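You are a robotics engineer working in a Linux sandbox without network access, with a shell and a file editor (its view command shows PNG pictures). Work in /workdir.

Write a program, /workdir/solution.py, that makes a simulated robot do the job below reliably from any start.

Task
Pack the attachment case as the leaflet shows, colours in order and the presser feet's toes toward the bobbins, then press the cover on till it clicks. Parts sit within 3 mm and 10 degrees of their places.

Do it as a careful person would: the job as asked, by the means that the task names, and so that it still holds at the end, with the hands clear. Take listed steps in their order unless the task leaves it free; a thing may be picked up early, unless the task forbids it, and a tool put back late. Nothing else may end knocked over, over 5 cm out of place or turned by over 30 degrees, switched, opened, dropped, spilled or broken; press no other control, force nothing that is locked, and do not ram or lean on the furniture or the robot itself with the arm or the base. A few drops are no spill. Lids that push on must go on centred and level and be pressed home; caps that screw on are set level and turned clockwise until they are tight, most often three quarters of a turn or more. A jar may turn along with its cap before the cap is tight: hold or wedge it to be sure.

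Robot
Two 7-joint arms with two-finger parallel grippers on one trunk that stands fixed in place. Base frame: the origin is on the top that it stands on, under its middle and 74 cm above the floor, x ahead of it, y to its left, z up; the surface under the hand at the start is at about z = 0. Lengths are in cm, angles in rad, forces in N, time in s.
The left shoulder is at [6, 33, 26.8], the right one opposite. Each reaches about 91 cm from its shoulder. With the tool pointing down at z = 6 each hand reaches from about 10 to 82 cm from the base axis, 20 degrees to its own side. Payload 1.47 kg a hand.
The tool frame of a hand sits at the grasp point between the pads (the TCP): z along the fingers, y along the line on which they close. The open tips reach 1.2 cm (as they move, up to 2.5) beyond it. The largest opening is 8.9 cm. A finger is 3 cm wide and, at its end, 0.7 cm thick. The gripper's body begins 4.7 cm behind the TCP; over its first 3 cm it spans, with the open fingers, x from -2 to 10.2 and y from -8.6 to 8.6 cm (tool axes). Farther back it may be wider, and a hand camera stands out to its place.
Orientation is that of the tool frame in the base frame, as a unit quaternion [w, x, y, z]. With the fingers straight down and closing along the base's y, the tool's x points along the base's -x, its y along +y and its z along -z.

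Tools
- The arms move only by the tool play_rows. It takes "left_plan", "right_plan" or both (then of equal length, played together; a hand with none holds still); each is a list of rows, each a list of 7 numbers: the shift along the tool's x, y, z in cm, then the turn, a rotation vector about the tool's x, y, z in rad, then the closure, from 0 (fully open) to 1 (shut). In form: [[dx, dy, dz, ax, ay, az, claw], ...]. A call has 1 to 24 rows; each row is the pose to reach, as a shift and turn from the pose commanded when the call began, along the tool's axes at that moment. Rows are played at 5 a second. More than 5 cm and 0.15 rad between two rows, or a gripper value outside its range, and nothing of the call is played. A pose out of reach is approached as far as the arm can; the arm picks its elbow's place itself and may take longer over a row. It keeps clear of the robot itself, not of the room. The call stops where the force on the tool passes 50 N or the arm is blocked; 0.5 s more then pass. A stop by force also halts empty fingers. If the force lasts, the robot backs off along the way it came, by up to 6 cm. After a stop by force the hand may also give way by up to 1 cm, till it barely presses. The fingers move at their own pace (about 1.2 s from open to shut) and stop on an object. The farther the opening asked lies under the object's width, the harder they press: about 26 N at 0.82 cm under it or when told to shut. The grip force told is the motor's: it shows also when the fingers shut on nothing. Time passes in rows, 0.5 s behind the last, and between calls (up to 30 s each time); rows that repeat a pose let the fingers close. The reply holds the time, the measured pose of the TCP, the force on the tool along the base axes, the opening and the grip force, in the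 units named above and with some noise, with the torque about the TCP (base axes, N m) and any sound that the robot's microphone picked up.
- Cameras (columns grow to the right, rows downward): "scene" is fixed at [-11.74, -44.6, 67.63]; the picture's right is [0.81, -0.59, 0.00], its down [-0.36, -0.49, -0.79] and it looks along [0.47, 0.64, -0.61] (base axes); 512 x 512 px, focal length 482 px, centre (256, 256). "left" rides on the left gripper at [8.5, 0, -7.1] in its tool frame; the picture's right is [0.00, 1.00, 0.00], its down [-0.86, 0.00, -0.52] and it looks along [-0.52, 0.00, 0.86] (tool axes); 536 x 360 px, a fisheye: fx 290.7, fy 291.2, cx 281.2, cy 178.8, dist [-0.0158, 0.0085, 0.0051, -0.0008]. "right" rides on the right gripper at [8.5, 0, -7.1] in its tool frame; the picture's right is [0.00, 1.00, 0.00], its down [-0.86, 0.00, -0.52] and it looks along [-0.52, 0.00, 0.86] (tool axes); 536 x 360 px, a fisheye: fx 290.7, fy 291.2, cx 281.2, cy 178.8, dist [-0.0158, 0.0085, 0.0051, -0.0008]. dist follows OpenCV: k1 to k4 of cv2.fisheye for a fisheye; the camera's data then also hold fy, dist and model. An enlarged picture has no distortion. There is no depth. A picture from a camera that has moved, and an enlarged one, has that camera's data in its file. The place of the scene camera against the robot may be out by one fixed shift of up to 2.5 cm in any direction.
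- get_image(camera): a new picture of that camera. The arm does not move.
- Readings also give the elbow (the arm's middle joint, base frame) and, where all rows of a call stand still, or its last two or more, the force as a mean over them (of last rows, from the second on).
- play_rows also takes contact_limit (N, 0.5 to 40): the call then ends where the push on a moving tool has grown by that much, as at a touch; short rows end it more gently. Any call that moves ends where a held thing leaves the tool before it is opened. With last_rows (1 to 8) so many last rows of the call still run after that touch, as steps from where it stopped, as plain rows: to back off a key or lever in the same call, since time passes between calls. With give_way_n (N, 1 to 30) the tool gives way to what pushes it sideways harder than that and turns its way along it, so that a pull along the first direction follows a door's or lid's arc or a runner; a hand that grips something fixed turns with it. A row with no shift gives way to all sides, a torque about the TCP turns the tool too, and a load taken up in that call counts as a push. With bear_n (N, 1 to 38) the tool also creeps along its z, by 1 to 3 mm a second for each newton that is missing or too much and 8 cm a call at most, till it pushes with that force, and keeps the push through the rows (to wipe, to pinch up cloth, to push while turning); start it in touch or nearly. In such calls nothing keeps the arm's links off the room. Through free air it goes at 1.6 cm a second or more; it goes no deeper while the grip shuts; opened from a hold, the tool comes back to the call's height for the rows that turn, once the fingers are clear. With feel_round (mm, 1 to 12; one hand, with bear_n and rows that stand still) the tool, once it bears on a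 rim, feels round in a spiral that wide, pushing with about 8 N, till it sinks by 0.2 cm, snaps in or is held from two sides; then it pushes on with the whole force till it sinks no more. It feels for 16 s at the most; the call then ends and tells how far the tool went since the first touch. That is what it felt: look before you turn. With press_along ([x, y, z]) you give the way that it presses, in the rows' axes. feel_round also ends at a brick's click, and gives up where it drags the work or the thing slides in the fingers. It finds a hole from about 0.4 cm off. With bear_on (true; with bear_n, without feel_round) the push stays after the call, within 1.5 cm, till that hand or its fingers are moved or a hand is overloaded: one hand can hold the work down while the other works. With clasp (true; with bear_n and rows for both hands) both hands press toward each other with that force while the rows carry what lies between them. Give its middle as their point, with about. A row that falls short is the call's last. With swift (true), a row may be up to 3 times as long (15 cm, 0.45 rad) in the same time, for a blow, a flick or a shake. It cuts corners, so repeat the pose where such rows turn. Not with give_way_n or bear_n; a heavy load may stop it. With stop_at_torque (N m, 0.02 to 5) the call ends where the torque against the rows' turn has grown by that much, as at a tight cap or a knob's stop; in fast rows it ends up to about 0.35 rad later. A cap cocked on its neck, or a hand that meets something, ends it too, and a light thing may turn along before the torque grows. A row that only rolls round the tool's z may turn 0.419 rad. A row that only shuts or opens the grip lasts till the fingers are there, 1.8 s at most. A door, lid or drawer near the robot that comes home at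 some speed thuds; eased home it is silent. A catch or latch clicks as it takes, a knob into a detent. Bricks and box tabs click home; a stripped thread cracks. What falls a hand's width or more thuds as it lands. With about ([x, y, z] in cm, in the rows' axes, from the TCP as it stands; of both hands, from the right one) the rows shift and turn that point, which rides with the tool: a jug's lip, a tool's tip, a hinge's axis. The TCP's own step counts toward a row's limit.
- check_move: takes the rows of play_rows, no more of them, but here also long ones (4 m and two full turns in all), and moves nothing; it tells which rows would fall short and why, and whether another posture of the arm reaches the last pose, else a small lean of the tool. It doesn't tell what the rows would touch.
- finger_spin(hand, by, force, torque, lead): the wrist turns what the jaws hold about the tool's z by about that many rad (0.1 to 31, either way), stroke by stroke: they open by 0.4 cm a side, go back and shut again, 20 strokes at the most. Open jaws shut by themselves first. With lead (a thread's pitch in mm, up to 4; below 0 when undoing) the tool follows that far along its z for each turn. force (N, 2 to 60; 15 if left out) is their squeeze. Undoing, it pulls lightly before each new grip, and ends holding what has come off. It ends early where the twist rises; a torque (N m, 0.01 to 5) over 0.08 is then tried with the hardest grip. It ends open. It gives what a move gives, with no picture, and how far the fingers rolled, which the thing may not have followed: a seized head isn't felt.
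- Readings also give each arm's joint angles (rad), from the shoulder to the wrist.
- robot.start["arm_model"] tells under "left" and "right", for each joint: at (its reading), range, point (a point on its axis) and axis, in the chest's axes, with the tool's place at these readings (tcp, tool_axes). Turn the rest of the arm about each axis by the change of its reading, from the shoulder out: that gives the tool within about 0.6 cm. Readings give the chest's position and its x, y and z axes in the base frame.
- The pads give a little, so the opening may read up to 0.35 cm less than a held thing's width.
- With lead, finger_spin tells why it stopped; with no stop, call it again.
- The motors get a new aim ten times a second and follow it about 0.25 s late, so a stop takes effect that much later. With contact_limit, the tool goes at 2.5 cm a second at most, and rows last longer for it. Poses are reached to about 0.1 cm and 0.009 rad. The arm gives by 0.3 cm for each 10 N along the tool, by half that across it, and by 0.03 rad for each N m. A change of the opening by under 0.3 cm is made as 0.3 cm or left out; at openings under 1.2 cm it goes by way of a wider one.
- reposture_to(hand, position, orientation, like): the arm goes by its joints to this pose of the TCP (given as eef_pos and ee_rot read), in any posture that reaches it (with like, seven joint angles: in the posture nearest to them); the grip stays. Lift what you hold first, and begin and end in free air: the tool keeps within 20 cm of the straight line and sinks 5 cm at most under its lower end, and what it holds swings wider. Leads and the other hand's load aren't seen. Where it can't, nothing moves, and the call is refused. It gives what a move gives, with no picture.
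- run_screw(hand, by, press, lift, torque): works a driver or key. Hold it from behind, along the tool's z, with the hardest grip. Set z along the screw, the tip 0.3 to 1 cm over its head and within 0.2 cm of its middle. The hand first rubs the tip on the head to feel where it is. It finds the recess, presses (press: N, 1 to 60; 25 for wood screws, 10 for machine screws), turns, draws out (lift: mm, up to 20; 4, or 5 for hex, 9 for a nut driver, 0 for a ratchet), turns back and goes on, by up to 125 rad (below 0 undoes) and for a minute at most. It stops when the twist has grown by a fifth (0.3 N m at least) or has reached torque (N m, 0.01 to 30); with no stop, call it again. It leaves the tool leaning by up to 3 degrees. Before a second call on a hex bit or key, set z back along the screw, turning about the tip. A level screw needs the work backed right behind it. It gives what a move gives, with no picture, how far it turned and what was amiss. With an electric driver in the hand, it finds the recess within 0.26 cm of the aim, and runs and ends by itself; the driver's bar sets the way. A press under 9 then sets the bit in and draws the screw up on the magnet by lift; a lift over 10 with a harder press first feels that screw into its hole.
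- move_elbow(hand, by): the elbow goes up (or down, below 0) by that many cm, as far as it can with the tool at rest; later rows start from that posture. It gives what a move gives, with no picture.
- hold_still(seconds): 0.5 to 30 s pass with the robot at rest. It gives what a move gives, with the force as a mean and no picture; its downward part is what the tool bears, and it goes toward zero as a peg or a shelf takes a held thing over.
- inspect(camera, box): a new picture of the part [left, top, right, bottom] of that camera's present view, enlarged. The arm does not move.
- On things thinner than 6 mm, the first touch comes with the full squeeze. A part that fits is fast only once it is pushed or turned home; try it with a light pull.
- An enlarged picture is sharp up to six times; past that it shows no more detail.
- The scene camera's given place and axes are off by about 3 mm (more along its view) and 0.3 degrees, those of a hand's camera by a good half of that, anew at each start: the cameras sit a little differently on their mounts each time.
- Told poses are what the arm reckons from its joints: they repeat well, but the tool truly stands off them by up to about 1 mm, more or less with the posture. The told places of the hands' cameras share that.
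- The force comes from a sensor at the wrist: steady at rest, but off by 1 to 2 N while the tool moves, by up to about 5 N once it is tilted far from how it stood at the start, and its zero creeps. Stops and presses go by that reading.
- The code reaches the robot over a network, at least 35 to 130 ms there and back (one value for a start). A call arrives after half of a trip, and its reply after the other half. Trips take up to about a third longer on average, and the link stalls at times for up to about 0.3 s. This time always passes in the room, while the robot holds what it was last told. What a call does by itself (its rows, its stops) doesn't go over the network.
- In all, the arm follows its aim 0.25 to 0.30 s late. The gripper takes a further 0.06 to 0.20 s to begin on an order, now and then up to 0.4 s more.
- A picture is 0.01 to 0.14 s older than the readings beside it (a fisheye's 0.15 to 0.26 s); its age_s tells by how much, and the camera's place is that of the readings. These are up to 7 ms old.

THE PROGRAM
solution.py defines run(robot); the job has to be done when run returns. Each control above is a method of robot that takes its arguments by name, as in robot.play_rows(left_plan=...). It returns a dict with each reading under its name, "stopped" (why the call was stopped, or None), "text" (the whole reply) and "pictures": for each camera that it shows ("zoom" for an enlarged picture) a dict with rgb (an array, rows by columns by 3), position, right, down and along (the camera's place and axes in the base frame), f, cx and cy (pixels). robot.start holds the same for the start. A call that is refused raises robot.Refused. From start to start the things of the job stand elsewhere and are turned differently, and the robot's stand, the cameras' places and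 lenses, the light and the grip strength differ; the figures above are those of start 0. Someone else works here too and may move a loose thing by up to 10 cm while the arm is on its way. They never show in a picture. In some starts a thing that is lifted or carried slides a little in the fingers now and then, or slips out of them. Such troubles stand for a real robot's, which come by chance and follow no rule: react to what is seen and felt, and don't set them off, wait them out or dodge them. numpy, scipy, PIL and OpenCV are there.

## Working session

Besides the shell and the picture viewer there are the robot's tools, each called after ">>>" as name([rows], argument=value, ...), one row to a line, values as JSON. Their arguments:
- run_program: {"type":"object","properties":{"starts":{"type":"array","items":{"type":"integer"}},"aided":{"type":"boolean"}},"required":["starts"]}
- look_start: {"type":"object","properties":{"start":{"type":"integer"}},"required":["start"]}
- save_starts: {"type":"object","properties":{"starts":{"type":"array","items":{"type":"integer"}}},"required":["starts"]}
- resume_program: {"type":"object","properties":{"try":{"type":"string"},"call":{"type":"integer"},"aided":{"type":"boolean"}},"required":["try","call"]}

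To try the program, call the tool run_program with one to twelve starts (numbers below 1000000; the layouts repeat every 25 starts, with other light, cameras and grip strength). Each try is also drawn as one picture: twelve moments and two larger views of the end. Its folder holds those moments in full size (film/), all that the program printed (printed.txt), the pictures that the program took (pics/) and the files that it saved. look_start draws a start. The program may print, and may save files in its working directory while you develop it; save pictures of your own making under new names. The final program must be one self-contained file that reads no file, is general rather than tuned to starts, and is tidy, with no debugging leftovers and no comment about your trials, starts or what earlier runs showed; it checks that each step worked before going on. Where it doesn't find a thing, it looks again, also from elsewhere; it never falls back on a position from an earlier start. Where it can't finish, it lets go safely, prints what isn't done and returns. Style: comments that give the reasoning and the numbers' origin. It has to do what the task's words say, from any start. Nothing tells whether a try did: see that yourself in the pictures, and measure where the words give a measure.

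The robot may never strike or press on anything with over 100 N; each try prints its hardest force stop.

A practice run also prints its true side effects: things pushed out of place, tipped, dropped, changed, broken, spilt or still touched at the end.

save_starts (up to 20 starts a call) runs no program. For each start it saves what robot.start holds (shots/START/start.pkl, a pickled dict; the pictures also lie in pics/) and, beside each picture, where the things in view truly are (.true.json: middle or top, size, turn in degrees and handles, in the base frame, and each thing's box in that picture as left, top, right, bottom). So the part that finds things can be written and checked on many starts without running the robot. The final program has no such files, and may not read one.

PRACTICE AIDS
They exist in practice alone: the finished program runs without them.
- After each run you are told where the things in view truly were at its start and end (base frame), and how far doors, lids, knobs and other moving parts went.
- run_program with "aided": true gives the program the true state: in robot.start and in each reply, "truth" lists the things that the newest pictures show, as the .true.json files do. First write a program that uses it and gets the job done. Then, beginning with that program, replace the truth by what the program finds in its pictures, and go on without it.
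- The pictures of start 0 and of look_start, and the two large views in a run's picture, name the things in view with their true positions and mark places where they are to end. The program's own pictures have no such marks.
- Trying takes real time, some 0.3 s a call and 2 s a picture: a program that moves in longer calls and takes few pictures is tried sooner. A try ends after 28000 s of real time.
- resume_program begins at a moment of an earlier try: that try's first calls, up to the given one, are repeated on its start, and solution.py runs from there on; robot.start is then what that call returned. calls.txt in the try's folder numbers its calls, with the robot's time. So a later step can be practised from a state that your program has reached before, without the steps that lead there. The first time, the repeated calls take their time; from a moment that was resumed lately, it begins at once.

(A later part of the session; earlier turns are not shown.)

```bash
cd /workdir && cat src/a_geom.py src/d_arm.py
```

```text
from collections import namedtuple
from functools import cached_property, lru_cache
from itertools import islice, product

import cv2
import numpy as np
from scipy.ndimage import gaussian_filter1d, maximum_filter1d
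from scipy.optimize import least_squares
from scipy.spatial import ConvexHull
from scipy.spatial.transform import Rotation

PI = np.pi
EX, EY, EZ = np.eye(3)


# ----------------------------------------------------------------------------
# Poses: 4 x 4 matrices, lengths in cm
# ----------------------------------------------------------------------------

def pose(position=(0, 0, 0), turn=(0, 0, 0)):
    """A pose from a position and a rotation vector."""
    T = np.eye(4)
    T[:3, :3] = cv2.Rodrigues(np.asarray(turn, float))[0]
    T[:3, 3] = position
    return T


def upright(x, y, z, yaw=0.0):
    return pose((x, y, z), (0, 0, yaw))


def inverse(T):
    inv = np.eye(4)
    inv[:3, :3] = T[:3, :3].T
    inv[:3, 3] = -T[:3, :3].T @ T[:3, 3]
    return inv


def apply(T, points):
    return np.asarray(points, float) @ T[:3, :3].T + T[:3, 3]


def turn_of(T):
    return Rotation.from_matrix(T[:3, :3]).as_rotvec()


def yaw_of(T):
    return np.arctan2(T[1, 0] - T[0, 1], T[0, 0] + T[1, 1])


def lean_of(T):
    return np.arccos(np.clip(T[2, 2], -1, 1))


def shifted(T, by):
    """The same pose moved along the base axes."""
    return pose(by) @ T


def turned(T, point, turn):
    """The same pose turned about a point, by a rotation vector in the base axes."""
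    return pose(point, turn) @ pose(-point) @ T


def between(a, b, cm, rad=0.13):
    """Even steps from pose a (left out) to pose b; play_rows takes 0.15 rad a row at most."""
    shift, turn = b[:3, 3] - a[:3, 3], turn_of(inverse(a) @ b)
    n = int(max(norm(shift) / cm, norm(turn) / rad)) + 1
    return [shifted(a @ pose(turn=turn * k / n), shift * k / n) for k in range(1, n + 1)]


def wrap(angle):
    return (angle + PI) % (2 * PI) - PI


def norm(v):
    return np.linalg.norm(v, axis=-1)


def unit(v):
    return v / (norm(v)[..., None] + 1e-12)


def first(pair):
    """The key by which (score, thing) and (cost, thing) pairs are sorted."""
    return pair[0]


# ----------------------------------------------------------------------------
# Shapes: sampled edges for the camera, simple solids for hiding and clearance
# ----------------------------------------------------------------------------

# Weights of an edge as an outline and as a crease. A rounded crease is only a soft
# band with a wandering highlight; an inner corner can never be an outline.
SHARP, SOFT, OUTLINE, INNER = (1, 1), (1, 0.15), (1, 0), (0, 1)


class Shape:
    """A thing's edges and solids in its own frame (origin under its middle).

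    Each edge sample holds its point, its direction, the normals of the two
    faces that meet there, the radius it is rounded with, and two weights:
    for when it shows as an outline (one face in view) and as a crease (both).
    """

    def __init__(self, step):
        self.step = step
        self.edges = np.zeros((0, 15))
        self.solids = []

    def _add(self, point, along, face_a, face_b, radius, shows):
        n = len(point)
        columns = [np.broadcast_to(v, (n, 3)) for v in (point, along, face_a, face_b)]
        self.edges = np.vstack([self.edges, np.hstack(columns + [np.tile([radius, *shows], (n, 1))])])

    def line(self, a, b, face_a, face_b, radius=0.0, shows=SOFT):
        a, b = np.array(a, float), np.array(b, float)
        length = norm(b - a)
        # The ends are left out: corners are blunt and confuse the edge search.
        trim = min(radius + 0.4 * self.step, length / 2) / length
        t = np.linspace(trim, 1 - trim, max(2, round(length / self.step)))
        axis = a + t[:, None] * (b - a) - radius * (np.array(face_a) + face_b)
        self._add(axis, (b - a) / length, face_a, face_b, radius, shows)

    def rim(self, x, y, w, l, z, face, radius=0.0, hole=False, shows=SOFT):
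        """The four level edges of a rectangle whose level face looks along face."""
        for out, side, a, b in ((EX, EY, w, l), (EY, EX, l, w)):
            for sign in (-1, 1):
                middle = np.array([x, y, z]) + sign * out * a / 2
                wall = -sign * out if hole else sign * out
                self.line(middle - side * b / 2, middle + side * b / 2, wall, face, radius, shows)

    def posts(self, x, y, w, l, z0, z1, radius=0.0):
        for i in (-1, 1):
            for j in (-1, 1):
                corner = (x + i * w / 2, y + j * l / 2)
                self.line((*corner, z0), (*corner, z1), i * EX, j * EY, radius)

    def block(self, x, y, w, l, z0, z1, radius=0.0):
        """A box; one that starts above z = 0 stands on another and has no lower rim."""
        self.rim(x, y, w, l, z1, EZ, radius)
        if z0 == 0:
            self.rim(x, y, w, l, z0, -EZ, radius)
        self.posts(x, y, w, l, z0, z1, radius)
        self.box(x, y, w, l, z0, z1)

    def ring(self, x, y, r, z, face_a, face_b, shows=SHARP):
        """A level circle; its faces are given as (outward, upward)."""
        n = max(10, round(2 * PI * r / self.step))
        angle = np.arange(n) * 2 * PI / n
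        out = np.stack([np.cos(angle), np.sin(angle), 0 * angle], 1)
        faces = [unit(out * f[0] + EZ * f[1]) for f in (face_a, face_b)]
        self._add(out * r + (x, y, z), np.cross(EZ, out), *faces, 0.0, shows)

    def cone(self, x, y, r0, r1, z0, z1):
        self.solids.append(("cone", x, y, r0, r1, z0, z1))

    def box(self, x, y, w, l, z0, z1):
        self.solids.append(("box", x, y, w / 2, l / 2, z0, z1))

    def lathe(self, *profile):
        """A turned body from (radius, height, weights of that ring), bottom to top."""
        pairs = list(zip(profile, profile[1:]))
        faces = [(0, -1)] + [(b[1] - a[1], a[0] - b[0]) for a, b in pairs] + [(0, 1)]
        for i, (r, z, shows) in enumerate(profile):
            self.ring(0, 0, r, z, faces[i], faces[i + 1], shows)
        for a, b in pairs:
            self.cone(0, 0, a[0], b[0], a[1], b[1])

    def include(self, other, x, y, z, weight=1.0, above=0.0):
        """Takes in another shape's solids, and those of its edges that are above a height."""
        edges = (other.edges + np.r_[x, y, z, np.zeros(12)]) * np.r_[np.ones(13), weight, weight]
        self.edges = np.vstack([self.edges, edges[edges[:, 2] > above]])
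        self.solids += [(kind, x0 + x, y0 + y, a, b, z0 + z, z1 + z) for kind, x0, y0, a, b, z0, z1 in other.solids]

    def corners(self):
        """For each solid, points whose convex hull it is."""
        square = np.array([(-1, -1), (-1, 1), (1, 1), (1, -1)])
        circle = np.array([(np.cos(a), np.sin(a)) for a in np.arange(16) * PI / 8])
        for kind, x, y, a, b, z0, z1 in self.solids:
            ends = (square * (a, b),) * 2 if kind == "box" else (circle * a, circle * b)
            yield np.vstack([np.c_[end + (x, y), np.full(len(end), z)] for end, z in zip(ends, (z0, z1))])

    @cached_property
    def hull(self):
        return np.vstack(list(self.corners()))

    @cached_property
    def bounds(self):
        return self.hull.min(0), self.hull.max(0)

    def lowest(self, T):
        return apply(T, self.hull)[:, 2].min()

    def skin(self, step):
        """Points about step apart on the solids' surfaces."""
        points = []
        for kind, x, y, a, b, z0, z1 in self.solids:
            spread = [np.linspace(-1, 1, int(size / step) + 2) for size in (2 * a, 2 * b, z1 - z0)]
            if kind == "box":
                grid = np.stack(np.meshgrid(*spread), -1).reshape(-1, 3)
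                grid = grid[abs(grid).max(1) > 0.999] * (a, b, 1)
            else:
                angle, t = (v.ravel() for v in np.meshgrid(np.arange(0, 2 * PI, step / max(a, b)), spread[2]))
                r = a + (b - a) * (t + 1) / 2
                grid = np.c_[r * np.cos(angle), r * np.sin(angle), t]
            points.append(grid * (1, 1, (z1 - z0) / 2) + (x, y, (z0 + z1) / 2))
        return np.vstack(points)

    def distance(self, points):
        """Distance of points from the solids, below 0 inside."""
        best = np.full(points.shape[:-1], np.inf)
        for kind, x, y, a, b, z0, z1 in self.solids:
            dx, dy, z = points[..., 0] - x, points[..., 1] - y, points[..., 2]
            gaps = [abs(z - (z0 + z1) / 2) - (z1 - z0) / 2]
            if kind == "box":
                gaps += [abs(dx) - a, abs(dy) - b]
            else:
                gaps.append(np.hypot(dx, dy) - a - (b - a) * np.clip((z - z0) / (z1 - z0), 0, 1))
            outside = np.sqrt(sum(np.maximum(g, 0) ** 2 for g in gaps))
            best = np.minimum(best, outside + np.minimum(np.maximum.reduce(gaps), 0))
        return best

    def outline(self, eye):
        """Points, directions and weights of all edges as seen from eye; hidden ones weigh 0."""
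        point, along, face_a, face_b = (self.edges[:, i:i + 3] for i in (0, 3, 6, 9))
        radius, as_outline, as_crease = self.edges[:, 12:].T
        sight = unit(eye - point)
        front_a, front_b = (face_a * sight).sum(1) > 0, (face_b * sight).sum(1) > 0
        crease = front_a & front_b
        # A rounded outline lies where the sight grazes it.
        graze = unit(np.cross(along, sight))
        graze *= np.sign((graze * (face_a + face_b)).sum(1))[:, None]
        point = point + radius[:, None] * np.where(crease[:, None], unit(face_a + face_b), graze)
        weight = crease * as_crease + (front_a ^ front_b) * as_outline
        # The solids have sharp corners, so sight lines start from just outside them.
        start = point + 0.6 * radius[:, None] * (face_a + face_b)
        for flank, way, shows in self._flanks(eye):
            point, start, along = np.vstack([point, flank]), np.vstack([start, flank]), np.vstack([along, way])
            weight = np.append(weight, np.full(len(flank), shows))
        return point, along, weight * ~self.blocks(start, eye, 0.012)

    def _flanks(self, eye):
        """The two straight outlines of each cone: where the sight is tangent to it."""
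        for kind, x, y, r0, r1, z0, z1 in self.solids:
            if kind == "cone":
                t = np.linspace(0.1, 0.9, max(2, round((z1 - z0) / self.step)))[:, None]
                cosine = (r0 + (r1 - r0) * (eye[2] - z0) / (z1 - z0)) / (np.hypot(eye[0] - x, eye[1] - y) + 1e-9)
                for side in (-1, 1):
                    angle = np.arctan2(eye[1] - y, eye[0] - x) + side * np.arccos(np.clip(cosine, -1, 1))
                    out = np.array([np.cos(angle), np.sin(angle), 0])
                    a, b = out * r0 + (x, y, z0), out * r1 + (x, y, z1)
                    yield a + t * (b - a), np.tile(unit(b - a), (len(t), 1)), float(abs(cosine) < 0.9)

    def blocks(self, points, eye, depth):
        """Whether the sight from each point to the eye runs deeper than depth through a solid."""
        ray = eye - points + 1e-9
        hit = np.zeros(len(points), bool)
        for kind, x, y, a, b, z0, z1 in self.solids:
            half = np.array([*((a, b) if kind == "box" else [max(a, b)] * 2), (z1 - z0) / 2]) - depth
            ends = (np.array([-half, half])[:, None] + (x, y, (z0 + z1) / 2) - points) / ray
            enter, leave = np.maximum(ends.min(0).max(1), 0), np.minimum(ends.max(0).min(1), 1)
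            through = enter < leave
            if kind == "cone":
                p = points[:, None] + ray[:, None] * np.linspace(enter, leave, 9).T[..., None]
                radius = a + (b - a) * (p[..., 2] - z0) / (z1 - z0)
                through &= (np.hypot(p[..., 0] - x, p[..., 1] - y) < radius - depth).any(1)
            hit |= through
        return hit


# ----------------------------------------------------------------------------
# An arm with its hand and camera
# ----------------------------------------------------------------------------

OPEN = 8.9
# The hand camera in the tool frame, as described: it looks 31 degrees in toward the fingers.
MOUNT = pose((8.5, 0, -7.1), (0, -0.5428, 0)) @ pose(turn=(0, 0, PI / 2))
# Kept from the joints' stops (rad): at one the robot would swing its elbow out, except at the elbow's own.
OFF_STOPS = np.array([0.12, 0.12, 0.12, 0.06, 0.12, 0.12, 0.12])
# How far (cm) the elbow may sink under its highest place before a move, and before a long move
# halts to raise it. Sideways that is a swing of about 3 and 8 cm.
SLIGHT, WANDERED = 0.2, 1.3


class Mishap(Exception):
    """A step did not work out; the job looks again and goes on from what it then sees."""


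def hand_pose(position, yaw, tilt=0.0):
    """Fingers down, the camera looking toward yaw; a tilt of 0.54 turns its view straight down."""
    return upright(*position, yaw) @ pose(turn=(0, PI + tilt, 0))


def heading(T):
    """The yaw of hand_pose: the line on which the jaws close stays about level."""
    return np.arctan2(-T[0, 1], T[1, 1])


def backed(T, cm):
    return T @ pose((0, 0, -cm))


class Arm:
    def __init__(self, robot, name):
        self.robot, self.name = robot, name
        model, chest = robot.start["arm_model"][name], np.array(robot.start["chest position"])
        self.pivots, self.axes = np.array(model["point"]) + chest, np.array(model["axis"])
        self.zero, self.limits = np.array(model["at"]), np.array(model["range"]).T
        # With the third joint past a quarter turn, the elbow would fold over to its other side.
        self.limits[:, 2] = -1.7, 1.7
        self.home = pose(model["tcp"] + chest)
        self.home[:3, :3] = Rotation.from_matrix(np.transpose(model["tool_axes"])).as_matrix()
        self.shoulder = self.pivots[0]
        self.side = np.sign(self.shoulder[1])
        self.mount, self.calibrated, self.parked = MOUNT, False, False
        self.asked, self.heard, self.aim = OPEN, "", self.home
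        self.read(robot.start)

    def ask(self, control, **arguments):
        try:
            return getattr(self.robot, control)(**arguments)
        except self.robot.Refused as refusal:
            raise Mishap(f"{control} was refused: {refusal}") from refusal

    def read(self, reply):
        w, x, y, z = reply[self.name + "_ee_rot"]
        self.T = pose(reply[self.name + "_eef_pos"], Rotation.from_quat([x, y, z, w]).as_rotvec())
        self.joints = np.array(reply[self.name + "_joint angles"])
        self.gap = reply[self.name + "_finger_gap"]
        self.force = np.array(reply[self.name + "_contact_force"])
        self.stopped = reply["stopped"]
        self.heard += str(reply.get("heard") or "")
        # Rows count from the commanded pose, which is not told. Each move ends some 0.3 mm off it,
        # anew each time, so a reading corrects the reckoning only in part unless the move was cut short.
        # Under a load the arm has given way, and the reading tells nothing of it.
        off = inverse(self.aim) @ self.T
        if not self.stopped and norm(off[:3, 3]) < 0.2 and norm(turn_of(off)) < 0.02:
            self.aim = self.aim @ pose(0.3 * off[:3, 3], 0.3 * turn_of(off))
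        elif self.stopped or norm(self.force) < 8:
            self.aim = self.T
        self.time = reply["time"]  # DBG
        if (self.stopped and "as was asked" not in self.stopped) or reply.get("heard"): log(self.name, "STOP", self.stopped, "HEARD", reply.get("heard"), "at", self.T[:3, 3].round(2), "gap", self.gap, "F", self.force)  # DBG

    def chain(self, joints):
        """The tool's pose and the joints' pivots and axes at these joint angles."""
        R, shift = np.eye(3), np.zeros(3)
        pivots, axes = np.empty((7, 3)), np.empty((7, 3))
        for i, angle in enumerate(joints - self.zero):
            pivots[i], axes[i] = R @ self.pivots[i] + shift, R @ self.axes[i]
            R = R @ cv2.Rodrigues(self.axes[i] * angle)[0]
            shift = pivots[i] - R @ self.pivots[i]
        T = pose(shift)
        T[:3, :3] = R
        return T @ self.home, pivots, axes

    def solve(self, joints, goal, rounds=5, free=1):
        """The joint angles at a nearby goal, or None. Like the robot, it moves the (free) joints least."""
        # A joint that starts close to its stop may stay that close.
        low = np.minimum(self.limits[0] + OFF_STOPS, joints - 0.02)
        high = np.maximum(self.limits[1] - OFF_STOPS, joints + 0.02)
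        for _ in range(rounds):
            T, pivots, axes = self.chain(joints)
            # 30 cm, about a link's length, weigh as much as one rad.
            error = np.r_[(goal - T)[:3, 3] / 30, cv2.Rodrigues(goal[:3, :3] @ T[:3, :3].T)[0].ravel()]
            if norm(error) < 0.003:
                return joints if ((low < joints) & (joints < high)).all() else None
            J = np.vstack([np.cross(axes, T[:3, 3] - pivots).T / 30, axes.T]) * free
            step = J.T @ np.linalg.solve(J @ J.T + 1e-4 * np.eye(6), error)
            joints = joints + step / max(abs(step).max() / 0.3, 1)
        return None

    def posture(self, T):
        """The joint angles at T with the elbow at its highest, where the third joint is at 0; or None."""
        guess = np.array([-self.side * self.bearing(T), 0, 0, 2.0, 0, 1.0, self.side * self.twist(T)])
        return self.solve(np.clip(guess, -2.9, 2.9), T, 20, np.arange(7) != 2)

    def sag(self, joints):
        """How far the elbow is under the top of its circle round the line from shoulder to wrist."""
        _, pivots, _ = self.chain(joints)
        line, upper = unit(pivots[5] - pivots[1]), pivots[3] - pivots[1]
        spoke = upper - line * (line @ upper)
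        return norm(spoke) * norm(line[:2]) - spoke[2]

    def raise_elbow(self):
        """Left to itself the elbow wanders aside. At its highest it is in line with the hand, away from walls."""
        top = self.posture(self.aim)
        if top is None or self.sag(self.joints) < SLIGHT:
            return
        x, y, z, w = Rotation.from_matrix(self.aim[:3, :3]).as_quat().tolist()
        place = dict(hand=self.name, position=self.aim[:3, 3].tolist(), orientation=[w, x, y, z])
        before = self.joints  # DBG
        try:
            # The joints go straight to the new posture; in steps of 0.35 rad the tool strays by under 5 mm.
            for like in np.linspace(self.joints, top, int(abs(self.joints[2]) / 0.35) + 2)[1:]:
                self.read(self.ask("reposture_to", like=like.tolist(), **place))
        except Mishap:
            log("REFUSED reposture", self.aim[:3, 3])  # DBG
            self.read(self.ask("move_elbow", hand=self.name, by=20))
        log("elbow", self.name, "%.2f %.2f" % (self.sag(before), self.sag(self.joints)), before[:3], self.joints[:3], (self.T - self.aim)[:3, 3])  # DBG

    def links(self, joints):
        """Middles of balls, 6 cm in radius, that take in the arm from shoulder to flange.

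        Measured in pictures from the other hand: along their axes the second joint's housing stands
        out by 11.7 cm toward the other arm, the fourth's and the sixth's by 12 and 8.5 cm away from it.
        """
        T, pivots, axes = self.chain(joints)
        shoulder, elbow, wrist, flange = pivots[[1, 3, 4, 6]]
        second, fourth, sixth = self.side * axes[1::2]
        up, out = unit(pivots[2] - shoulder), axes[4] * np.sign(axes[4] @ (wrist - elbow))
        ends = [(shoulder, shoulder + 25 * up), (shoulder - 7.5 * second, shoulder - 7.5 * second + 13 * up),
                (elbow - fourth, elbow + 7.5 * fourth), (elbow + 7.5 * fourth, wrist - 25 * out + 3 * fourth),
                (wrist - 26 * out, wrist), (wrist - 12 * out + 2 * sixth, wrist + 4 * sixth),
                (flange - 10 * T[:3, 2], flange)]
        return np.vstack([np.linspace(a, b, n) for (a, b), n in zip(ends, (5, 3, 2, 3, 6, 3, 3))])

    def bearing(self, T):
        return np.arctan2(T[1, 3] - self.shoulder[1], T[0, 3] - self.shoulder[0])

    def twist(self, T):
        """About the last joint's angle: 0 with the camera on the far side, at its stop near pi."""
        return wrap(heading(T) - self.bearing(T) - PI)

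    def over(self, point, twist, tilt):
        return hand_pose(point, self.bearing(pose(point)) + PI + twist, tilt)

    def aimed(self, point, twist, tilt, distance):
        """A pose from which the camera has a point in the middle of its picture."""
        T = self.over(point, twist, tilt)
        return shifted(T, point - apply(T @ MOUNT, distance * EZ))

    def rows(self, poses):
        closure = float(np.clip(1 - self.asked / OPEN, 0, 1))
        rows, last = [], np.zeros(3)
        for T in poses:
            step = inverse(self.aim) @ T
            turn = turn_of(step)
            # Past half a circle the vector would flip, and the robot would turn the other way round.
            last = min(turn, turn - 2 * PI * unit(turn), key=lambda v: norm(v - last))
            rows.append([*map(float, (*step[:3, 3], *last)), closure])
        return {self.name + "_plan": rows}

    def play(self, poses, **options):
        """Runs through the poses, a row each; returns why it was stopped, or None."""
        # 20 rows a call keep a call's turn under half a circle.
        for start in range(0, len(poses), 20):
            rows = between(self.aim, poses[start], 4.9, 0.148)
            if len(rows) > 2:
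                raise Mishap("the arm fell short of its way")
            rows += poses[start + 1:start + 20]
            reply = self.ask("play_rows", **self.rows(rows), **options)
            self.aim = rows[-1]
            self.read(reply)
            if self.stopped:
                return self.stopped
        return None

    def follow(self, poses):
        """A move through free air; a row at rest at its end lets the arm settle."""
        if self.play(poses + poses[-1:]):
            raise Mishap("the move was stopped: " + self.stopped)
        if norm((self.T - poses[-1])[:3, 3]) > 0.6:
            raise Mishap("the arm fell short of its goal")

    def sweep(self, poses):
        """A long move, in legs after each of which the elbow is raised."""
        while poses:
            joints, rows = self.joints, 0
            while rows < len(poses) and (rows < 4 or joints is None or self.sag(joints) < WANDERED):
                joints, rows = joints if joints is None else self.solve(joints, poses[rows]), rows + 1
            self.follow(poses[:rows])
            poses = poses[rows:]
            if poses:
                self.raise_elbow()

    def go(self, goal, cm=1.5):
        self.follow(between(self.aim, goal, cm))

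    def feel(self, goal, cm, newtons):
        """Goes toward goal in rows of so many cm; returns whether a push of so many newtons stopped it."""
        return bool(self.play(between(self.aim, goal, cm) + [goal], contact_limit=newtons))

    def set_gap(self, gap):
        self.asked = min(gap, OPEN)
        self.play([self.aim] * 3)

    def would_follow(self, *legs):
        """Asks the robot, which knows its reach and its own body best; it takes 24 rows."""
        picks = [leg[i] for leg in legs for i in np.unique(np.linspace(0, len(leg) - 1, 11).astype(int))]
        try:
            reply = self.ask("check_move", **self.rows(picks))
        except Mishap:
            return False
        if "every row is in reach" not in reply["text"]: log("check", reply["text"][:300])  # DBG
        return "fall short" not in reply["text"]

    def view(self, picture):
        # The told camera pose is off by more than the tool's pose with the mount behind it.
        view = View(picture, self.T @ self.mount, [(gripper_shape(self.gap), self.T)])
        keep(self, view)  # DBG
        return view

    def look(self):
        return self.view(self.ask("get_image", camera=self.name)["pictures"][self.name])

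    def zoom(self, point, radius):
        """An enlarged picture of a ball round a point, as far as the camera has it in view."""
        whole = View(self.robot.start["pictures"][self.name], self.T @ self.mount)
        middle, half = whole.pixels(point), radius * whole.scale_at(point)
        size = np.array(whole.image.shape[1::-1]) - 1
        middle = np.clip(middle, 4, size - 4)
        box = np.r_[np.maximum(middle - half, 0), np.minimum(middle + half, size)]
        return self.view(self.ask("inspect", camera=self.name, box=[int(v) for v in box])["pictures"]["zoom"])
```

```bash
cd /workdir && cat src/e_room.py
```

```text
# ----------------------------------------------------------------------------
# The room, and ways through it
# ----------------------------------------------------------------------------

LINK = 7.0  # kept free round the middles of the arm's balls; the housings end 2 cm short of that
ROW = 2.5  # cm a row in transit, which is 12 cm a second
CLEAR = 8.5  # fingertips this high pass over all that is loose; the cover is the tallest, with 7 cm
TALL = 27.0  # the leaflet's height; whatever else stands on the table is taken to be as tall
HIGH = 36.0  # a TCP this high clears it, wherever it stands
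CELL, CORNER, CELLS = 0.5, np.array([-20, -110]), (240, 440)  # the grid of all maps; x runs down the rows


def cell_of(points):
    index = np.rint((points[..., :2] - CORNER) / CELL).astype(int)
    return np.clip(index[..., 0], 0, CELLS[0] - 1), np.clip(index[..., 1], 0, CELLS[1] - 1)


def cell_points(z):
    rows, columns = np.indices(CELLS)
    return np.dstack([rows * CELL + CORNER[0], columns * CELL + CORNER[1], np.full(CELLS, z)])


def disc(radius):
    n = round(radius / CELL)
    return (np.hypot(*np.mgrid[-n:n + 1, -n:n + 1]) < n + 0.5).astype(np.uint8)


def opened(mask, radius):
    """The parts of a map's mask that hold a disc of this radius."""
    return cv2.morphologyEx(mask.astype(np.uint8), cv2.MORPH_OPEN, disc(radius)) > 0


def stand_shape():
    """The robot's own fixed parts: the mast with its plate, and the arms' columns with their plugs."""
    shape = Shape(1)
    shape.cone(0, 0, 4.9, 4.9, 0, 7)
    shape.box(-3, 0, 18.6, 5, 0, 9.3)
    shape.box(-5, 0, 14.6, 5, 9.3, 60)
    for y in (-33, 33):
        shape.cone(6, y, 6.4, 6.4, 0, 18)
        shape.box(-2, y, 7, 7, 0, 5)
        shape.cone(6, y, 9.5, 9.5, 18, 34)
    return shape


@lru_cache(maxsize=None)
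def hand_points(gap, step):
    """Points on the hand, its camera and the wrist, at most step apart on the fingers."""
    bulk = Shape(1)
    bulk.box(7, 0, 7, 8, -10.5, -5.7)
    bulk.cone(0, 0, 5, 5, -22, -13)
    fingers = gripper_shape(gap).skin(step)
    coarse = gripper_shape(gap).skin(1.4)
    return np.vstack([fingers[fingers[:, 2] > -2], coarse[coarse[:, 2] <= -2], bulk.skin(1.8)])


def heights_of(bodies, margin):
    """A map of the highest of the (shape, pose) pairs within margin of each cell."""
    heights = np.zeros(CELLS, np.float32)
    solids = [apply(T, corners) for shape, T in bodies for corners in shape.corners()]
    for solid in sorted(solids, key=lambda points: points[:, 2].max()):
        hull = cv2.convexHull(np.stack(cell_of(solid)[::-1], 1).astype(np.int32))
        cv2.fillConvexPoly(heights, hull, float(solid[:, 2].max()))
    return cv2.dilate(heights, disc(margin))


def distances(body, points):
    """Distance of each point from a (shape, pose) pair, up to 2 cm."""
    shape, T = body
    local, result = apply(inverse(T), points), np.full(points.shape[:-1], 2.0)
    near = ((local > shape.bounds[0] - 2) & (local < shape.bounds[1] + 2)).all(-1)
    if near.any():
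        result[near] = np.minimum(shape.distance(local[near]), 2.0)
    return result


def apply_each(poses, points):
    return points @ poses[:, :3, :3].transpose(0, 2, 1) + poses[:, None, :3, 3]


def rows_through(knots):
    legs = [between(a, b, 1.4 * ROW, 0.14) for a, b in zip(knots, knots[1:]) if abs(a - b).max() > 0.002]
    return sum(legs, []) or knots[-1:]


def level_way(arm, start, joints, goal, bow, turning):
    """Poses a row apart on a line bowed sideways by bow; the wrist turns in the given part of it."""
    t = np.linspace(0, 1, 41)
    a, b = start[:3, 3], goal[:3, 3]
    # A hand that only turns on the spot bows toward or away from the robot.
    aside = unit(np.cross(EZ, b - a + 0.5 * EY))
    points = a + np.outer(t, b - a) + bow * np.outer(np.sin(PI * t), aside)
    # The last joint tells which way round the wrist stands; it can't pass through pi.
    twist = arm.side * joints[6] + wrap(arm.twist(start) - arm.side * joints[6])
    done = np.interp(t, turning, (0, 1))
    bearing = np.unwrap(np.arctan2(*(points - arm.shoulder)[:, 1::-1].T))
    yaw = bearing + PI + twist + done * (arm.twist(goal) - twist)
    leans = [turn_of(inverse(hand_pose(a, heading(T))) @ T) for T in (start, goal)]
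    lean = leans[0] + np.outer(done, leans[1] - leans[0])
    turn = np.hypot(np.diff(yaw), norm(np.diff(lean, axis=0)))
    rows = np.r_[0, np.cumsum(np.maximum(norm(np.diff(points, axis=0)) / ROW, turn / 0.13) + 1e-6)]
    at = np.linspace(0, rows[-1], int(rows[-1]) + 2)
    samples = np.array([np.interp(at, rows, column) for column in np.c_[points, yaw, lean].T]).T
    return np.array([hand_pose(s[:3], s[3]) @ pose(turn=s[4:]) for s in samples])


class Room:
    def __init__(self, arms, things):
        self.arms, self.things = arms, things
        self.stand, self.leaflet, self.clutter = [(stand_shape(), np.eye(4))], [], []
        self.seen, self.bare = np.zeros(CELLS, bool), np.zeros(CELLS, bool)
        # Walls may stand just beyond what the arms now take up, until table is seen farther out.
        taken = np.vstack([self.balls(arm, arm.joints) for arm in arms])
        self.low, self.high = taken[:, :2].min(0) - LINK, taken[:, :2].max(0) + LINK
        self.low[0] = -np.inf

    @staticmethod
    def balls(arm, joints):
        """The arm's links, and two more balls for the hand."""
        return np.vstack([arm.links(joints), apply(arm.chain(joints)[0], [(3, 0, -8), (0, 0, -3)])])

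    def other(self, arm):
        return next(a for a in self.arms if a is not arm)

    def fixed(self):
        return self.stand + self.leaflet + self.clutter

    def loose(self, but=()):
        return [(thing.body, thing.T) for thing in self.things if thing.T is not None and thing not in but]

    def within_walls(self, points):
        """Distance of each point from the nearest wall."""
        return np.minimum(points[..., :2] - self.low, self.high - points[..., :2]).min(-1)

    def take_in(self, chart):
        """Moves the walls out to the table's visible edge, less 1 cm for the blur."""
        self.seen |= chart.seen
        self.bare |= opened(chart.table, 1.5)
        table = chart.main_table()[:, :2]
        if (self.within_walls(table) > 0).any():
            self.low, self.high = np.minimum(self.low, table.min(0) + 1), np.maximum(self.high, table.max(0) - 1)

    def mark_clutter(self):
        """Boxes over all that is larger than a part and was never seen as table."""
        points, shape = cell_points(0), Shape(1)
        # Behind x = 15 the robot's own body is in the pictures, and the table ends.
        unknown = opened(self.seen & ~self.bare & (self.within_walls(points) > 0) & (points[..., 0] > 15), 4)
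        for row in range(0, CELLS[0], 8):
            ends = np.flatnonzero(np.diff(np.r_[0, unknown[row:row + 8].any(0), 0])) * CELL + CORNER[1]
            for y0, y1 in ends.reshape(-1, 2):
                shape.box((row + 4) * CELL + CORNER[0], (y0 + y1) / 2, 8 * CELL, y1 - y0, 0, TALL)
        self.clutter = [(shape, np.eye(4))] if shape.solids else []
        log("clutter", len(shape.solids), shape.solids and shape.bounds)  # DBG

    def in_sight(self, point, eye):
        """Whether a point is over the table, which ends 10 cm behind the mast, and no fixed thing hides it."""
        line = np.linspace(point, eye, 60)
        return (point[0] > -10 and self.within_walls(point) > -1
                and all(distances(body, line).min() > 0 for body in self.fixed()))

    def clearances(self, points, but):
        """Least distance of the points from the walls and from each body, up to 2 cm."""
        return np.array([min(self.within_walls(points).min(), 2.0)]
                        + [distances(body, points).min() for body in self.fixed() + self.loose(but)])

    def elbow_room(self, arm, postures, alone):
        """Least distance of the arm's balls from the walls, the table, the other arm and each tall thing.

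        If it is to be alone, only the other arm's shoulder counts: the rest can get out of the way.
        """
        balls, other = np.array([self.balls(arm, joints) for joints in postures]), self.other(arm)
        links, others = balls[:, :-2], self.balls(other, other.joints)[:1 if alone else None]
        apart = norm(balls[..., None, :] - others).min() - 6
        gaps = [self.within_walls(links).min(), links[..., 2].min() - 1.5, apart]
        return np.array(gaps + [shape.distance(apply(inverse(T), links)).min() for shape, T in self.leaflet + self.clutter])

    def posture(self, arm, T):
        """The arm's joint angles at T, if it reaches there and has room; else None."""
        joints = arm.posture(T)
        # With the sixth joint near 0 the wrist is stretched straight, and can't bend sideways.
        if joints is None or joints[5] < 0.2:
            return None
        return joints if self.elbow_room(arm, [joints], True).min() >= LINK else None

    def rollout(self, arm, joints, poses, alone=False):
        """The joint angles after the poses; None if the arm can't follow or would come near something."""
        postures = [joints]
        for T in poses:
            joints = arm.solve(postures[-1], T)
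            # Near a singular posture a small step of the tool swings the joints far.
            if joints is None or abs(joints - postures[-1]).max() > 0.4:
                self.why = ("ik", len(postures), len(poses), postures[-1].round(2))  # DBG
                return None
            postures.append(joints)
            if arm.sag(joints) > WANDERED and (top := arm.posture(T)) is not None:
                postures.append(top)
        # An arm that is close to something to begin with may need a little of its spare to get away.
        least = np.minimum(self.elbow_room(arm, postures[:1], alone) - 0.7, LINK)
        self.why = ("room", self.elbow_room(arm, postures, alone).round(1), least.round(1))  # DBG
        return postures[-1] if (self.elbow_room(arm, postures, alone) >= least).all() else None

    def route(self, arm, start, joints, goal, points, floor, but=(), alone=False):
        """The poses of a way from start to goal and the joint angles at its end, or None.

        The hand's and its load's points stay above floor, and 1 cm above the loose things that they
        pass over. Of the bowed ways and the timings of the wrist's turn the shortest and lowest wins.
        """
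        if not self.hand_passes([goal], points, but):
            return None
        heights = np.maximum(heights_of(self.loose(but), 1.5) + 1.0, floor)
        ways = []
        for bow, turning in product((0, 7, -7, 15, -15, 26, -26), ((0, 1), (0, 0.35), (0.65, 1), (0.35, 0.65))):
            poses = level_way(arm, start, joints, goal, bow, turning)
            placed = apply_each(poses, points)
            lack = np.maximum((heights[cell_of(placed)] - placed[..., 2]).max(1), 0)
            for least in (0, 10, 28):
                # The arm lags by a row or two and cuts corners, so it rises that much sooner.
                lift = maximum_filter1d(np.maximum(lack, least - placed[..., 2].min(1)), 5, mode="nearest")
                if least == 0 or least > max(floor, placed[..., 2].min()):
                    ways.append((len(poses) + 0.15 * lift.sum() + lift.max(), poses, lift))
        ways = (rows_through([start, *(shifted(T, z * EZ) for T, z in zip(poses, lift)), goal])
                for _, poses, lift in sorted(ways, key=first))
        for rows in islice((rows for rows in ways if self.hand_passes([start] + rows, points, but)), 10):
            end = self.rollout(arm, joints, rows, alone)
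            if end is not None:
                return rows, end
            log("rollout failed", self.why)  # DBG
        log("no route", arm.name, start[:3, 3].round(1), goal[:3, 3].round(1), joints)  # DBG
        return None

    def hand_passes(self, poses, points, but):
        """Whether the points keep 1 cm from walls and fixed things; less only near an end that is closer."""
        poses = np.array(poses)
        placed = apply_each(poses, points)
        free = np.min([self.within_walls(placed)] + [distances(body, placed) for body in self.fixed()], axis=(0, 2))
        ends = [free[i] - 0.1 + 0.1 * norm(poses[:, :3, 3] - poses[i, :3, 3]) for i in (0, -1)]
        if free[-1] < 0.05 or (free < np.minimum(np.minimum(*ends), 1.0)).any():
            return False
        # The last rows come down among the loose things.
        return all(distances(body, placed[-3:]).min() > 0.1 for body in self.loose(but))

    def rise(self, arm):
        """Takes an empty hand out from among the things, so that it can open and turn freely."""
        lack = CLEAR - apply(arm.T, hand_points(round(arm.gap, 1), 1.0))[:, 2].min()
        if lack > 0.3:
            arm.go(shifted(arm.T, lack * EZ), ROW)

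    def way_to(self, arm, goal, floor=CLEAR, alone=False):
        """The rows that take an empty hand, wide open, to goal; or None."""
        way = self.route(arm, arm.T, arm.joints, goal, hand_points(OPEN, 1.0), floor, alone=alone)
        return way and way[0]

    def travel(self, arm, goal, floor=CLEAR):
        """Goes to goal if there is a way."""
        self.rise(arm)
        arm.raise_elbow()
        rows = self.way_to(arm, goal, floor)
        if rows is None or not arm.would_follow(rows):
            return False
        arm.asked, arm.parked = OPEN, False
        arm.sweep(rows)
        return True

    def park(self, arm):
        """Out of the other arm's way, as far to its own side as the walls allow."""
        # A hand that is high up and near makes the elbow lean back; by a wall it has to be far out or low.
        places = product(arm.side * np.array([1.0, 0.6, 0.2, -0.1, -0.3, -0.5]), ((40, HIGH), (52, HIGH), (38, 14)))
        for bearing, (reach, z) in () if arm.parked else places:
            T = arm.over(arm.shoulder * (1, 1, 0) + (reach * np.cos(bearing), reach * np.sin(bearing), z), 0, 0)
            if self.posture(arm, T) is not None and self.travel(arm, T):
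                arm.raise_elbow()
                log("parked", arm.name, bearing, reach, z)  # DBG
                break
        arm.parked = True
```

```bash
cd /workdir && cat src/h_plan.py
```

```text
# ----------------------------------------------------------------------------
# Choosing an arm, a grip and a way
# ----------------------------------------------------------------------------

SPARES = (1.4, 0.7)  # by how much the jaws are wider than a part when they take it; the second in tight places
LOOSE = 0.6  # and when they let go of it in its seat
HOVER = 4.5  # the hand looks from this far back before it takes something
TILTS = (-0.5, 0.95)  # beyond these the camera, or the wrist, comes within 2 cm of the fingertips' level
LOW = 2.0  # things are carried this high over the table: clear of the case, yet with little to fall

# tool: the tool's pose in the part's frame. put: the hand's tilt when it sets the part down.
Grip = namedtuple("Grip", "cost tool width put spare", defaults=SPARES[:1])
Plan = namedtuple("Plan", "arm part grip goal")


def seat_grips(part):
    """The upright grips with which a standing part goes into its seat, each in a list of its own."""
    for rank, (direction, width) in enumerate(part.holds):
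        for yaw in np.arange(12) * PI / 6 if direction is None else (direction - PI / 2, direction + PI / 2):
            yield [Grip(3 * rank, hand_pose(part.pinch, yaw) @ pose((-part.shown, 0, -tip_reach(width))), width, 0.0)]


def closing_lines(part):
    """The directions, square to a part's faces and not far from level, in which the jaws can close on it."""
    x, y, z = part.T[:3, :3].T
    if not part.round:
        lines = [x, y, z]
    elif abs(z[2]) > 0.95:
        lines = [np.cos(angle) * x + np.sin(angle) * y for angle in np.arange(6) * PI / 6]
    else:
        lines = [unit(np.cross(z, EZ)), z]
    # Of three square directions, one is always within 0.62 rad of level.
    return [sign * line for line in lines if abs(line[2]) < np.sin(0.62) for sign in (1, -1)]


def pinched(points):
    """Width, middle and a cost for how poorly the jaws would hold; None if they wouldn't.

    The points are a part's, in the tool's axes from between the fingertips.
    """
    inside = np.minimum(1.5 - abs(points[:, 0]), -points[:, 2])
    swept, held = points[inside > -0.1], points[inside > 0.15]
    if not len(held):
        return None
    # The widest place has to lie well within the pads and on both sides alike, or the part is squeezed out.
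    low, high = swept[:, 1].min(), swept[:, 1].max()
    sides = [{*map(tuple, np.rint(held[abs(held[:, 1] - y) < 0.04, ::2] / 0.25))} for y in (low, high)]
    patch = np.array([*sides[0] & sides[1]]) * 0.25
    if len(patch) < 3 or not 0.7 < high - low < OPEN - SPARES[0]:
        return None
    # The fingertips are rounded, and ride off what is less than about 5 mm between them.
    return high - low, (low + high) / 2, 12 / len(patch) + 30 * max(0.5 + patch[:, 1].min(), 0)


def table_grips(part):
    """Grips with which a part, however it lies, can be set down elsewhere and as near upright as may be.

    For each way of turning the hand they come as a list. The wrist tips the part about the
    line on which the jaws close; from near upright it then drops onto its base by itself.
    """
    skin = apply(part.T, part.body.skin(0.12))
    heights = {part.body.lowest(part.T) + z for z in (0.2, 0.5, 0.8, 1.2)}
    fingers = gripper_shape(2.0)
    for line, tilt in product(closing_lines(part), (0, 0.45, 0.9, TILTS[0])):
        R = upright(0, 0, 0, np.arctan2(-line[0], line[1])) @ pose(turn=np.arcsin(line[2]) * EX) @ pose(turn=(PI + tilt) * EY)
        ups = [sign * R[:3, :3].T @ part.T[:3, 2] for sign in ((1, -1) if part.on_peg else (1,))]
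        puts = [np.clip(np.arctan2(up[0], -up[2]), *TILTS) for up in ups]
        askew, put = min((np.arccos(np.clip(up @ (np.sin(t), 0, -np.cos(t)), -1, 1)), t) for up, t in zip(ups, puts))
        corner = fingers.lowest(R @ pose((0, 0, -tip_reach(2.0))))
        grips = []
        for height, aside in product(heights, np.arange(-2, 2.1, 0.5)):
            tips = shifted(R, part.place * (1, 1, 0) + aside * unit(np.cross(line, EZ)) + (height - corner) * EZ)
            if patch := pinched(apply(inverse(tips), skin)):
                width, middle, weak = patch
                tool = inverse(part.T) @ tips @ pose((0, middle, -tip_reach(width)))
                grip = Grip(0, tool, width, put)
                fall = part.body.lowest(put_down(part, grip, np.zeros(3), 0))
                if gripper_shape(width + SPARES[0]).lowest(part.T @ tool) > 0.1:
                    cost = weak + 8 * askew + 2 * abs(tilt) + 8 * abs(line[2]) + 3 * fall + 0.3 * abs(aside)
                    grips.append(grip._replace(cost=cost))
        yield grips


def put_down(part, grip, place, yaw):
    """The part's pose over a place when it, or a fingertip, just touches the table."""
    tool = hand_pose((0, 0, 0), yaw, grip.put)
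    T = tool @ inverse(grip.tool)
    lowest = min(part.body.lowest(T), gripper_shape(grip.width).lowest(tool))
    return shifted(T, place - apply(T, part.middle) * (1, 1, 0) - lowest * EZ)


def load_points(part, grip):
    """Points on the hand and what it holds, in the tool frame."""
    return np.vstack([hand_points(round(grip.width, 1), 1.0), apply(inverse(grip.tool), part.body.skin(0.8))])


def lifted(tool):
    """Where a carry starts and ends: 1.2 cm up, and farther back if the hand leans to get under something."""
    return shifted(backed(tool, 3 * (PI - lean_of(tool))), 1.2 * EZ)


class Planner:
    def __init__(self, scout):
        self.scout, self.room = scout, scout.room

    def crowding(self, tool, gap, but):
        """A cost for little room round the hand on its way in; infinite under 1.2 mm."""
        points = hand_points(round(gap, 1), 0.4)
        free = self.room.clearances(np.vstack([apply(backed(tool, cm), points) for cm in (0, HOVER / 2, HOVER)]), but)
        return np.inf if free.min() < 0.12 else 6 * (np.maximum(1.2 - free, 0) ** 2).sum()

    @staticmethod
    def strain(arm, tool):
        """A cost for a wrist near its stop and an arm near its limits, 17 and 71 cm from shoulder to wrist."""
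        twist, reach = abs(arm.twist(tool)), norm(apply(tool, -24.7 * EZ) - arm.shoulder)
        if twist > 2.9 or not 17 < reach < 71:
            return np.inf
        return 4 * max(twist - 2, 0) ** 2 + 0.3 * max(26 - reach, reach - 60, 0)

    def takes(self, part, grip_lists, beside):
        """(cost, arm, grip, joint angles) for the best grip of each list that there is room for, the best first."""
        takes = []
        for grips in grip_lists:
            best = Grip(np.inf, None, 0, 0)
            for grip in sorted((g._replace(cost=g.cost + 3 * i, spare=spare) for g in grips for i, spare in enumerate(SPARES)), key=first):
                if grip.cost < best.cost:
                    cost = grip.cost + self.crowding(part.T @ grip.tool, grip.width + grip.spare, [part, *beside])
                    best = min(best, grip._replace(cost=cost), key=first)
            for arm in self.room.arms if best.cost < np.inf else ():
                take = part.T @ best.tool
                # A grip that has failed at this place is tried again only after the others.
                failures = sum(norm((T - take)[:3, 3]) < 2 and norm(turn_of(inverse(T) @ take)) < 0.4 for T in part.failed)
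                cost = best.cost + self.strain(arm, take) + 0.3 * abs(arm.twist(take) - arm.twist(arm.T)) + 2 * arm.parked + 5 * failures
                if cost < np.inf and (joints := self.room.posture(arm, take)) is not None:
                    takes.append((cost, arm, best, joints))
        return sorted(takes, key=first)

    def gives(self, arm, part, grip, goals):
        """(cost, plan) for each of the (cost, goal) pairs at which the arm can let go."""
        for cost, goal in goals:
            give = goal @ grip.tool
            cost += self.strain(arm, give) + 0.5 * abs(arm.twist(give) - arm.twist(part.T @ grip.tool))
            if cost < np.inf and self.room.posture(arm, give) is not None:
                cost += self.crowding(give, grip.width + LOOSE, [part, self.scout.case])
                if cost < np.inf:
                    yield cost, Plan(arm, part, grip, goal)

    def seats(self, part):
        """The (cost, goal) pairs of a part's seat: all turns in which it looks the same."""
        return [(0, self.scout.case.T @ part.seat @ pose(turn=turn * EZ)) for turn in np.arange(0, 6.2, part.alike or PI / 2)]

    def free_places(self, arm, part):
        """Three places on bare table, with the most room round them, from which some arm can bring the part home."""
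        def space(taken):
            return CELL * cv2.distanceTransform((~taken).astype(np.uint8), cv2.DIST_L2, 5)

        def reaches(some_arm, points):
            # Between these distances from the shoulder the hand can tilt either way.
            return abs(norm(points[..., :2] - some_arm.shoulder[:2]) - 44) < 13

        points, heights = cell_points(0), heights_of(self.room.fixed() + self.room.loose([part]), 0)
        room = np.minimum(space((heights > 0) | ~self.room.bare) - norm(part.body.bounds[1][:2]), 7)
        # The hand needs more room by tall things than by parts.
        room = np.minimum(room, np.minimum(space(heights > CLEAR), self.room.within_walls(points)) - 9)
        over_seat = apply(self.scout.case.T @ part.seat, part.pinch + 2 * EZ)
        packers = [a for a in self.room.arms if self.room.posture(a, a.over(over_seat, 0, 0)) is not None]
        worth = room - 0.05 * norm(points - part.place) - 8 * ~np.any([reaches(a, points) for a in packers], 0)
        worth[~reaches(arm, points) | (points[..., 0] < 18) | (room < 1)] = -np.inf
        places = []
        while len(places) < 3 and worth.max() > -np.inf:
            places.append(points[np.unravel_index(worth.argmax(), CELLS)])
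            worth[norm(points - places[-1]) < 5] = -np.inf
        return places

    @staticmethod
    def table_goals(arm, part, grip, places):
        return [(rank, put_down(part, grip, place, arm.bearing(pose(place)) + PI + twist))
                for rank, place in enumerate(places) for twist in (0, 1.0, -1.0, 2.0, -2.0)]

    def over(self, plan):
        """Where the carry ends: a seat is looked at from above what is packed round it."""
        give = plan.goal @ plan.grip.tool
        if not self.scout.on_case(plan.goal[:3, 3]):
            return lifted(give)
        return shifted(give, (5.5 if plan.part is self.scout.cover else 3.0) * EZ)

    def carry(self, plan, take, joints, alone=False):
        """The rows from the take to over the goal, if the arm can also go down there; else None."""
        arm, part, grip, goal = plan
        rows = between(take, lifted(take), 0.7)
        joints = self.room.rollout(arm, joints, rows, alone)
        if joints is None:
            return None
        way = self.room.route(arm, rows[-1], joints, self.over(plan), load_points(part, grip), LOW, [part], alone)
        if way is None or self.room.rollout(arm, way[1], between(way[0][-1], goal @ grip.tool, 3), alone) is None:
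            return None
        return rows + way[0]

    def approach(self, plan, joints):
        """The rows to where the hand looks before it takes the part, if all the plan holds and the robot agrees."""
        arm, part, grip, goal = plan
        # The other arm is sent aside only for a plan that could work.
        if not self.room.other(arm).parked and not self.carry(plan, part.T @ grip.tool, joints, alone=True):
            return None
        self.scout.activate(arm)
        take, points = part.T @ grip.tool, hand_points(round(grip.width + grip.spare, 1), 1.0)
        onward = self.carry(plan, take, joints)
        if onward is None:
            return None
        self.room.rise(arm)
        arm.raise_elbow()
        way = self.room.route(arm, arm.T, arm.joints, backed(take, HOVER), points, CLEAR, [part])
        return way[0] if way and arm.would_follow(way[0], [take], onward, [goal @ grip.tool]) else None

    def choose(self, options):
        """The best of the (cost, plan, joint angles) that holds up, with the rows to its start; or None."""
        failed = []
        for cost, plan, joints in sorted(options, key=first):
            # What failed twice with an arm and a grip is likely their fault.
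            if len(failed) < 20 and sum(arm is plan.arm and grip is plan.grip for arm, grip in failed) < 2:
                way = self.approach(plan, joints)
                log("option", plan.arm.name, plan.part.name, "cost %.1f" % cost, "w %.2f" % plan.grip.width, plan.grip.spare, "lean %.2f put %.2f" % (PI - lean_of(plan.part.T @ plan.grip.tool), plan.grip.put), "twists %.2f %.2f" % (plan.arm.twist(plan.part.T @ plan.grip.tool), plan.arm.twist(plan.goal @ plan.grip.tool)), "goal", plan.goal[:3, 3].round(1), way and len(way))  # DBG
                if way:
                    return plan, way
                failed.append((plan.arm, plan.grip))
        return None

    def to_seat(self, part):
        takes = self.takes(part, seat_grips(part), ()) if part.standing else []
        return self.choose([(cost + more, plan, joints) for cost, arm, grip, joints in takes
                            for more, plan in self.gives(arm, part, grip, self.seats(part))])

    def to_table(self, part):
        places = {arm: self.free_places(arm, part) for arm in self.room.arms}
        # The cover can only be taken by its handle, and the hand follows its tilt.
        takes = self.takes(part, (seat_grips if part is self.scout.cover else table_grips)(part), ())
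        return self.choose([(cost + more, plan, joints) for cost, arm, grip, joints in takes[:12]
                            for more, plan in self.gives(arm, part, grip, self.table_goals(arm, part, grip, places[arm]))])

    def in_the_way(self, part):
        """The neighbours without which the part could be taken, the nearest first."""
        if part is self.scout.cover:
            return []
        near = [p for p in self.scout.parts if p is not part and p.T is not None and norm(p.place - part.place) < 7]
        grips = list(table_grips(part))
        return [p for p in sorted(near, key=lambda p: norm(p.place - part.place)) if self.takes(part, grips, [p])] or near
```

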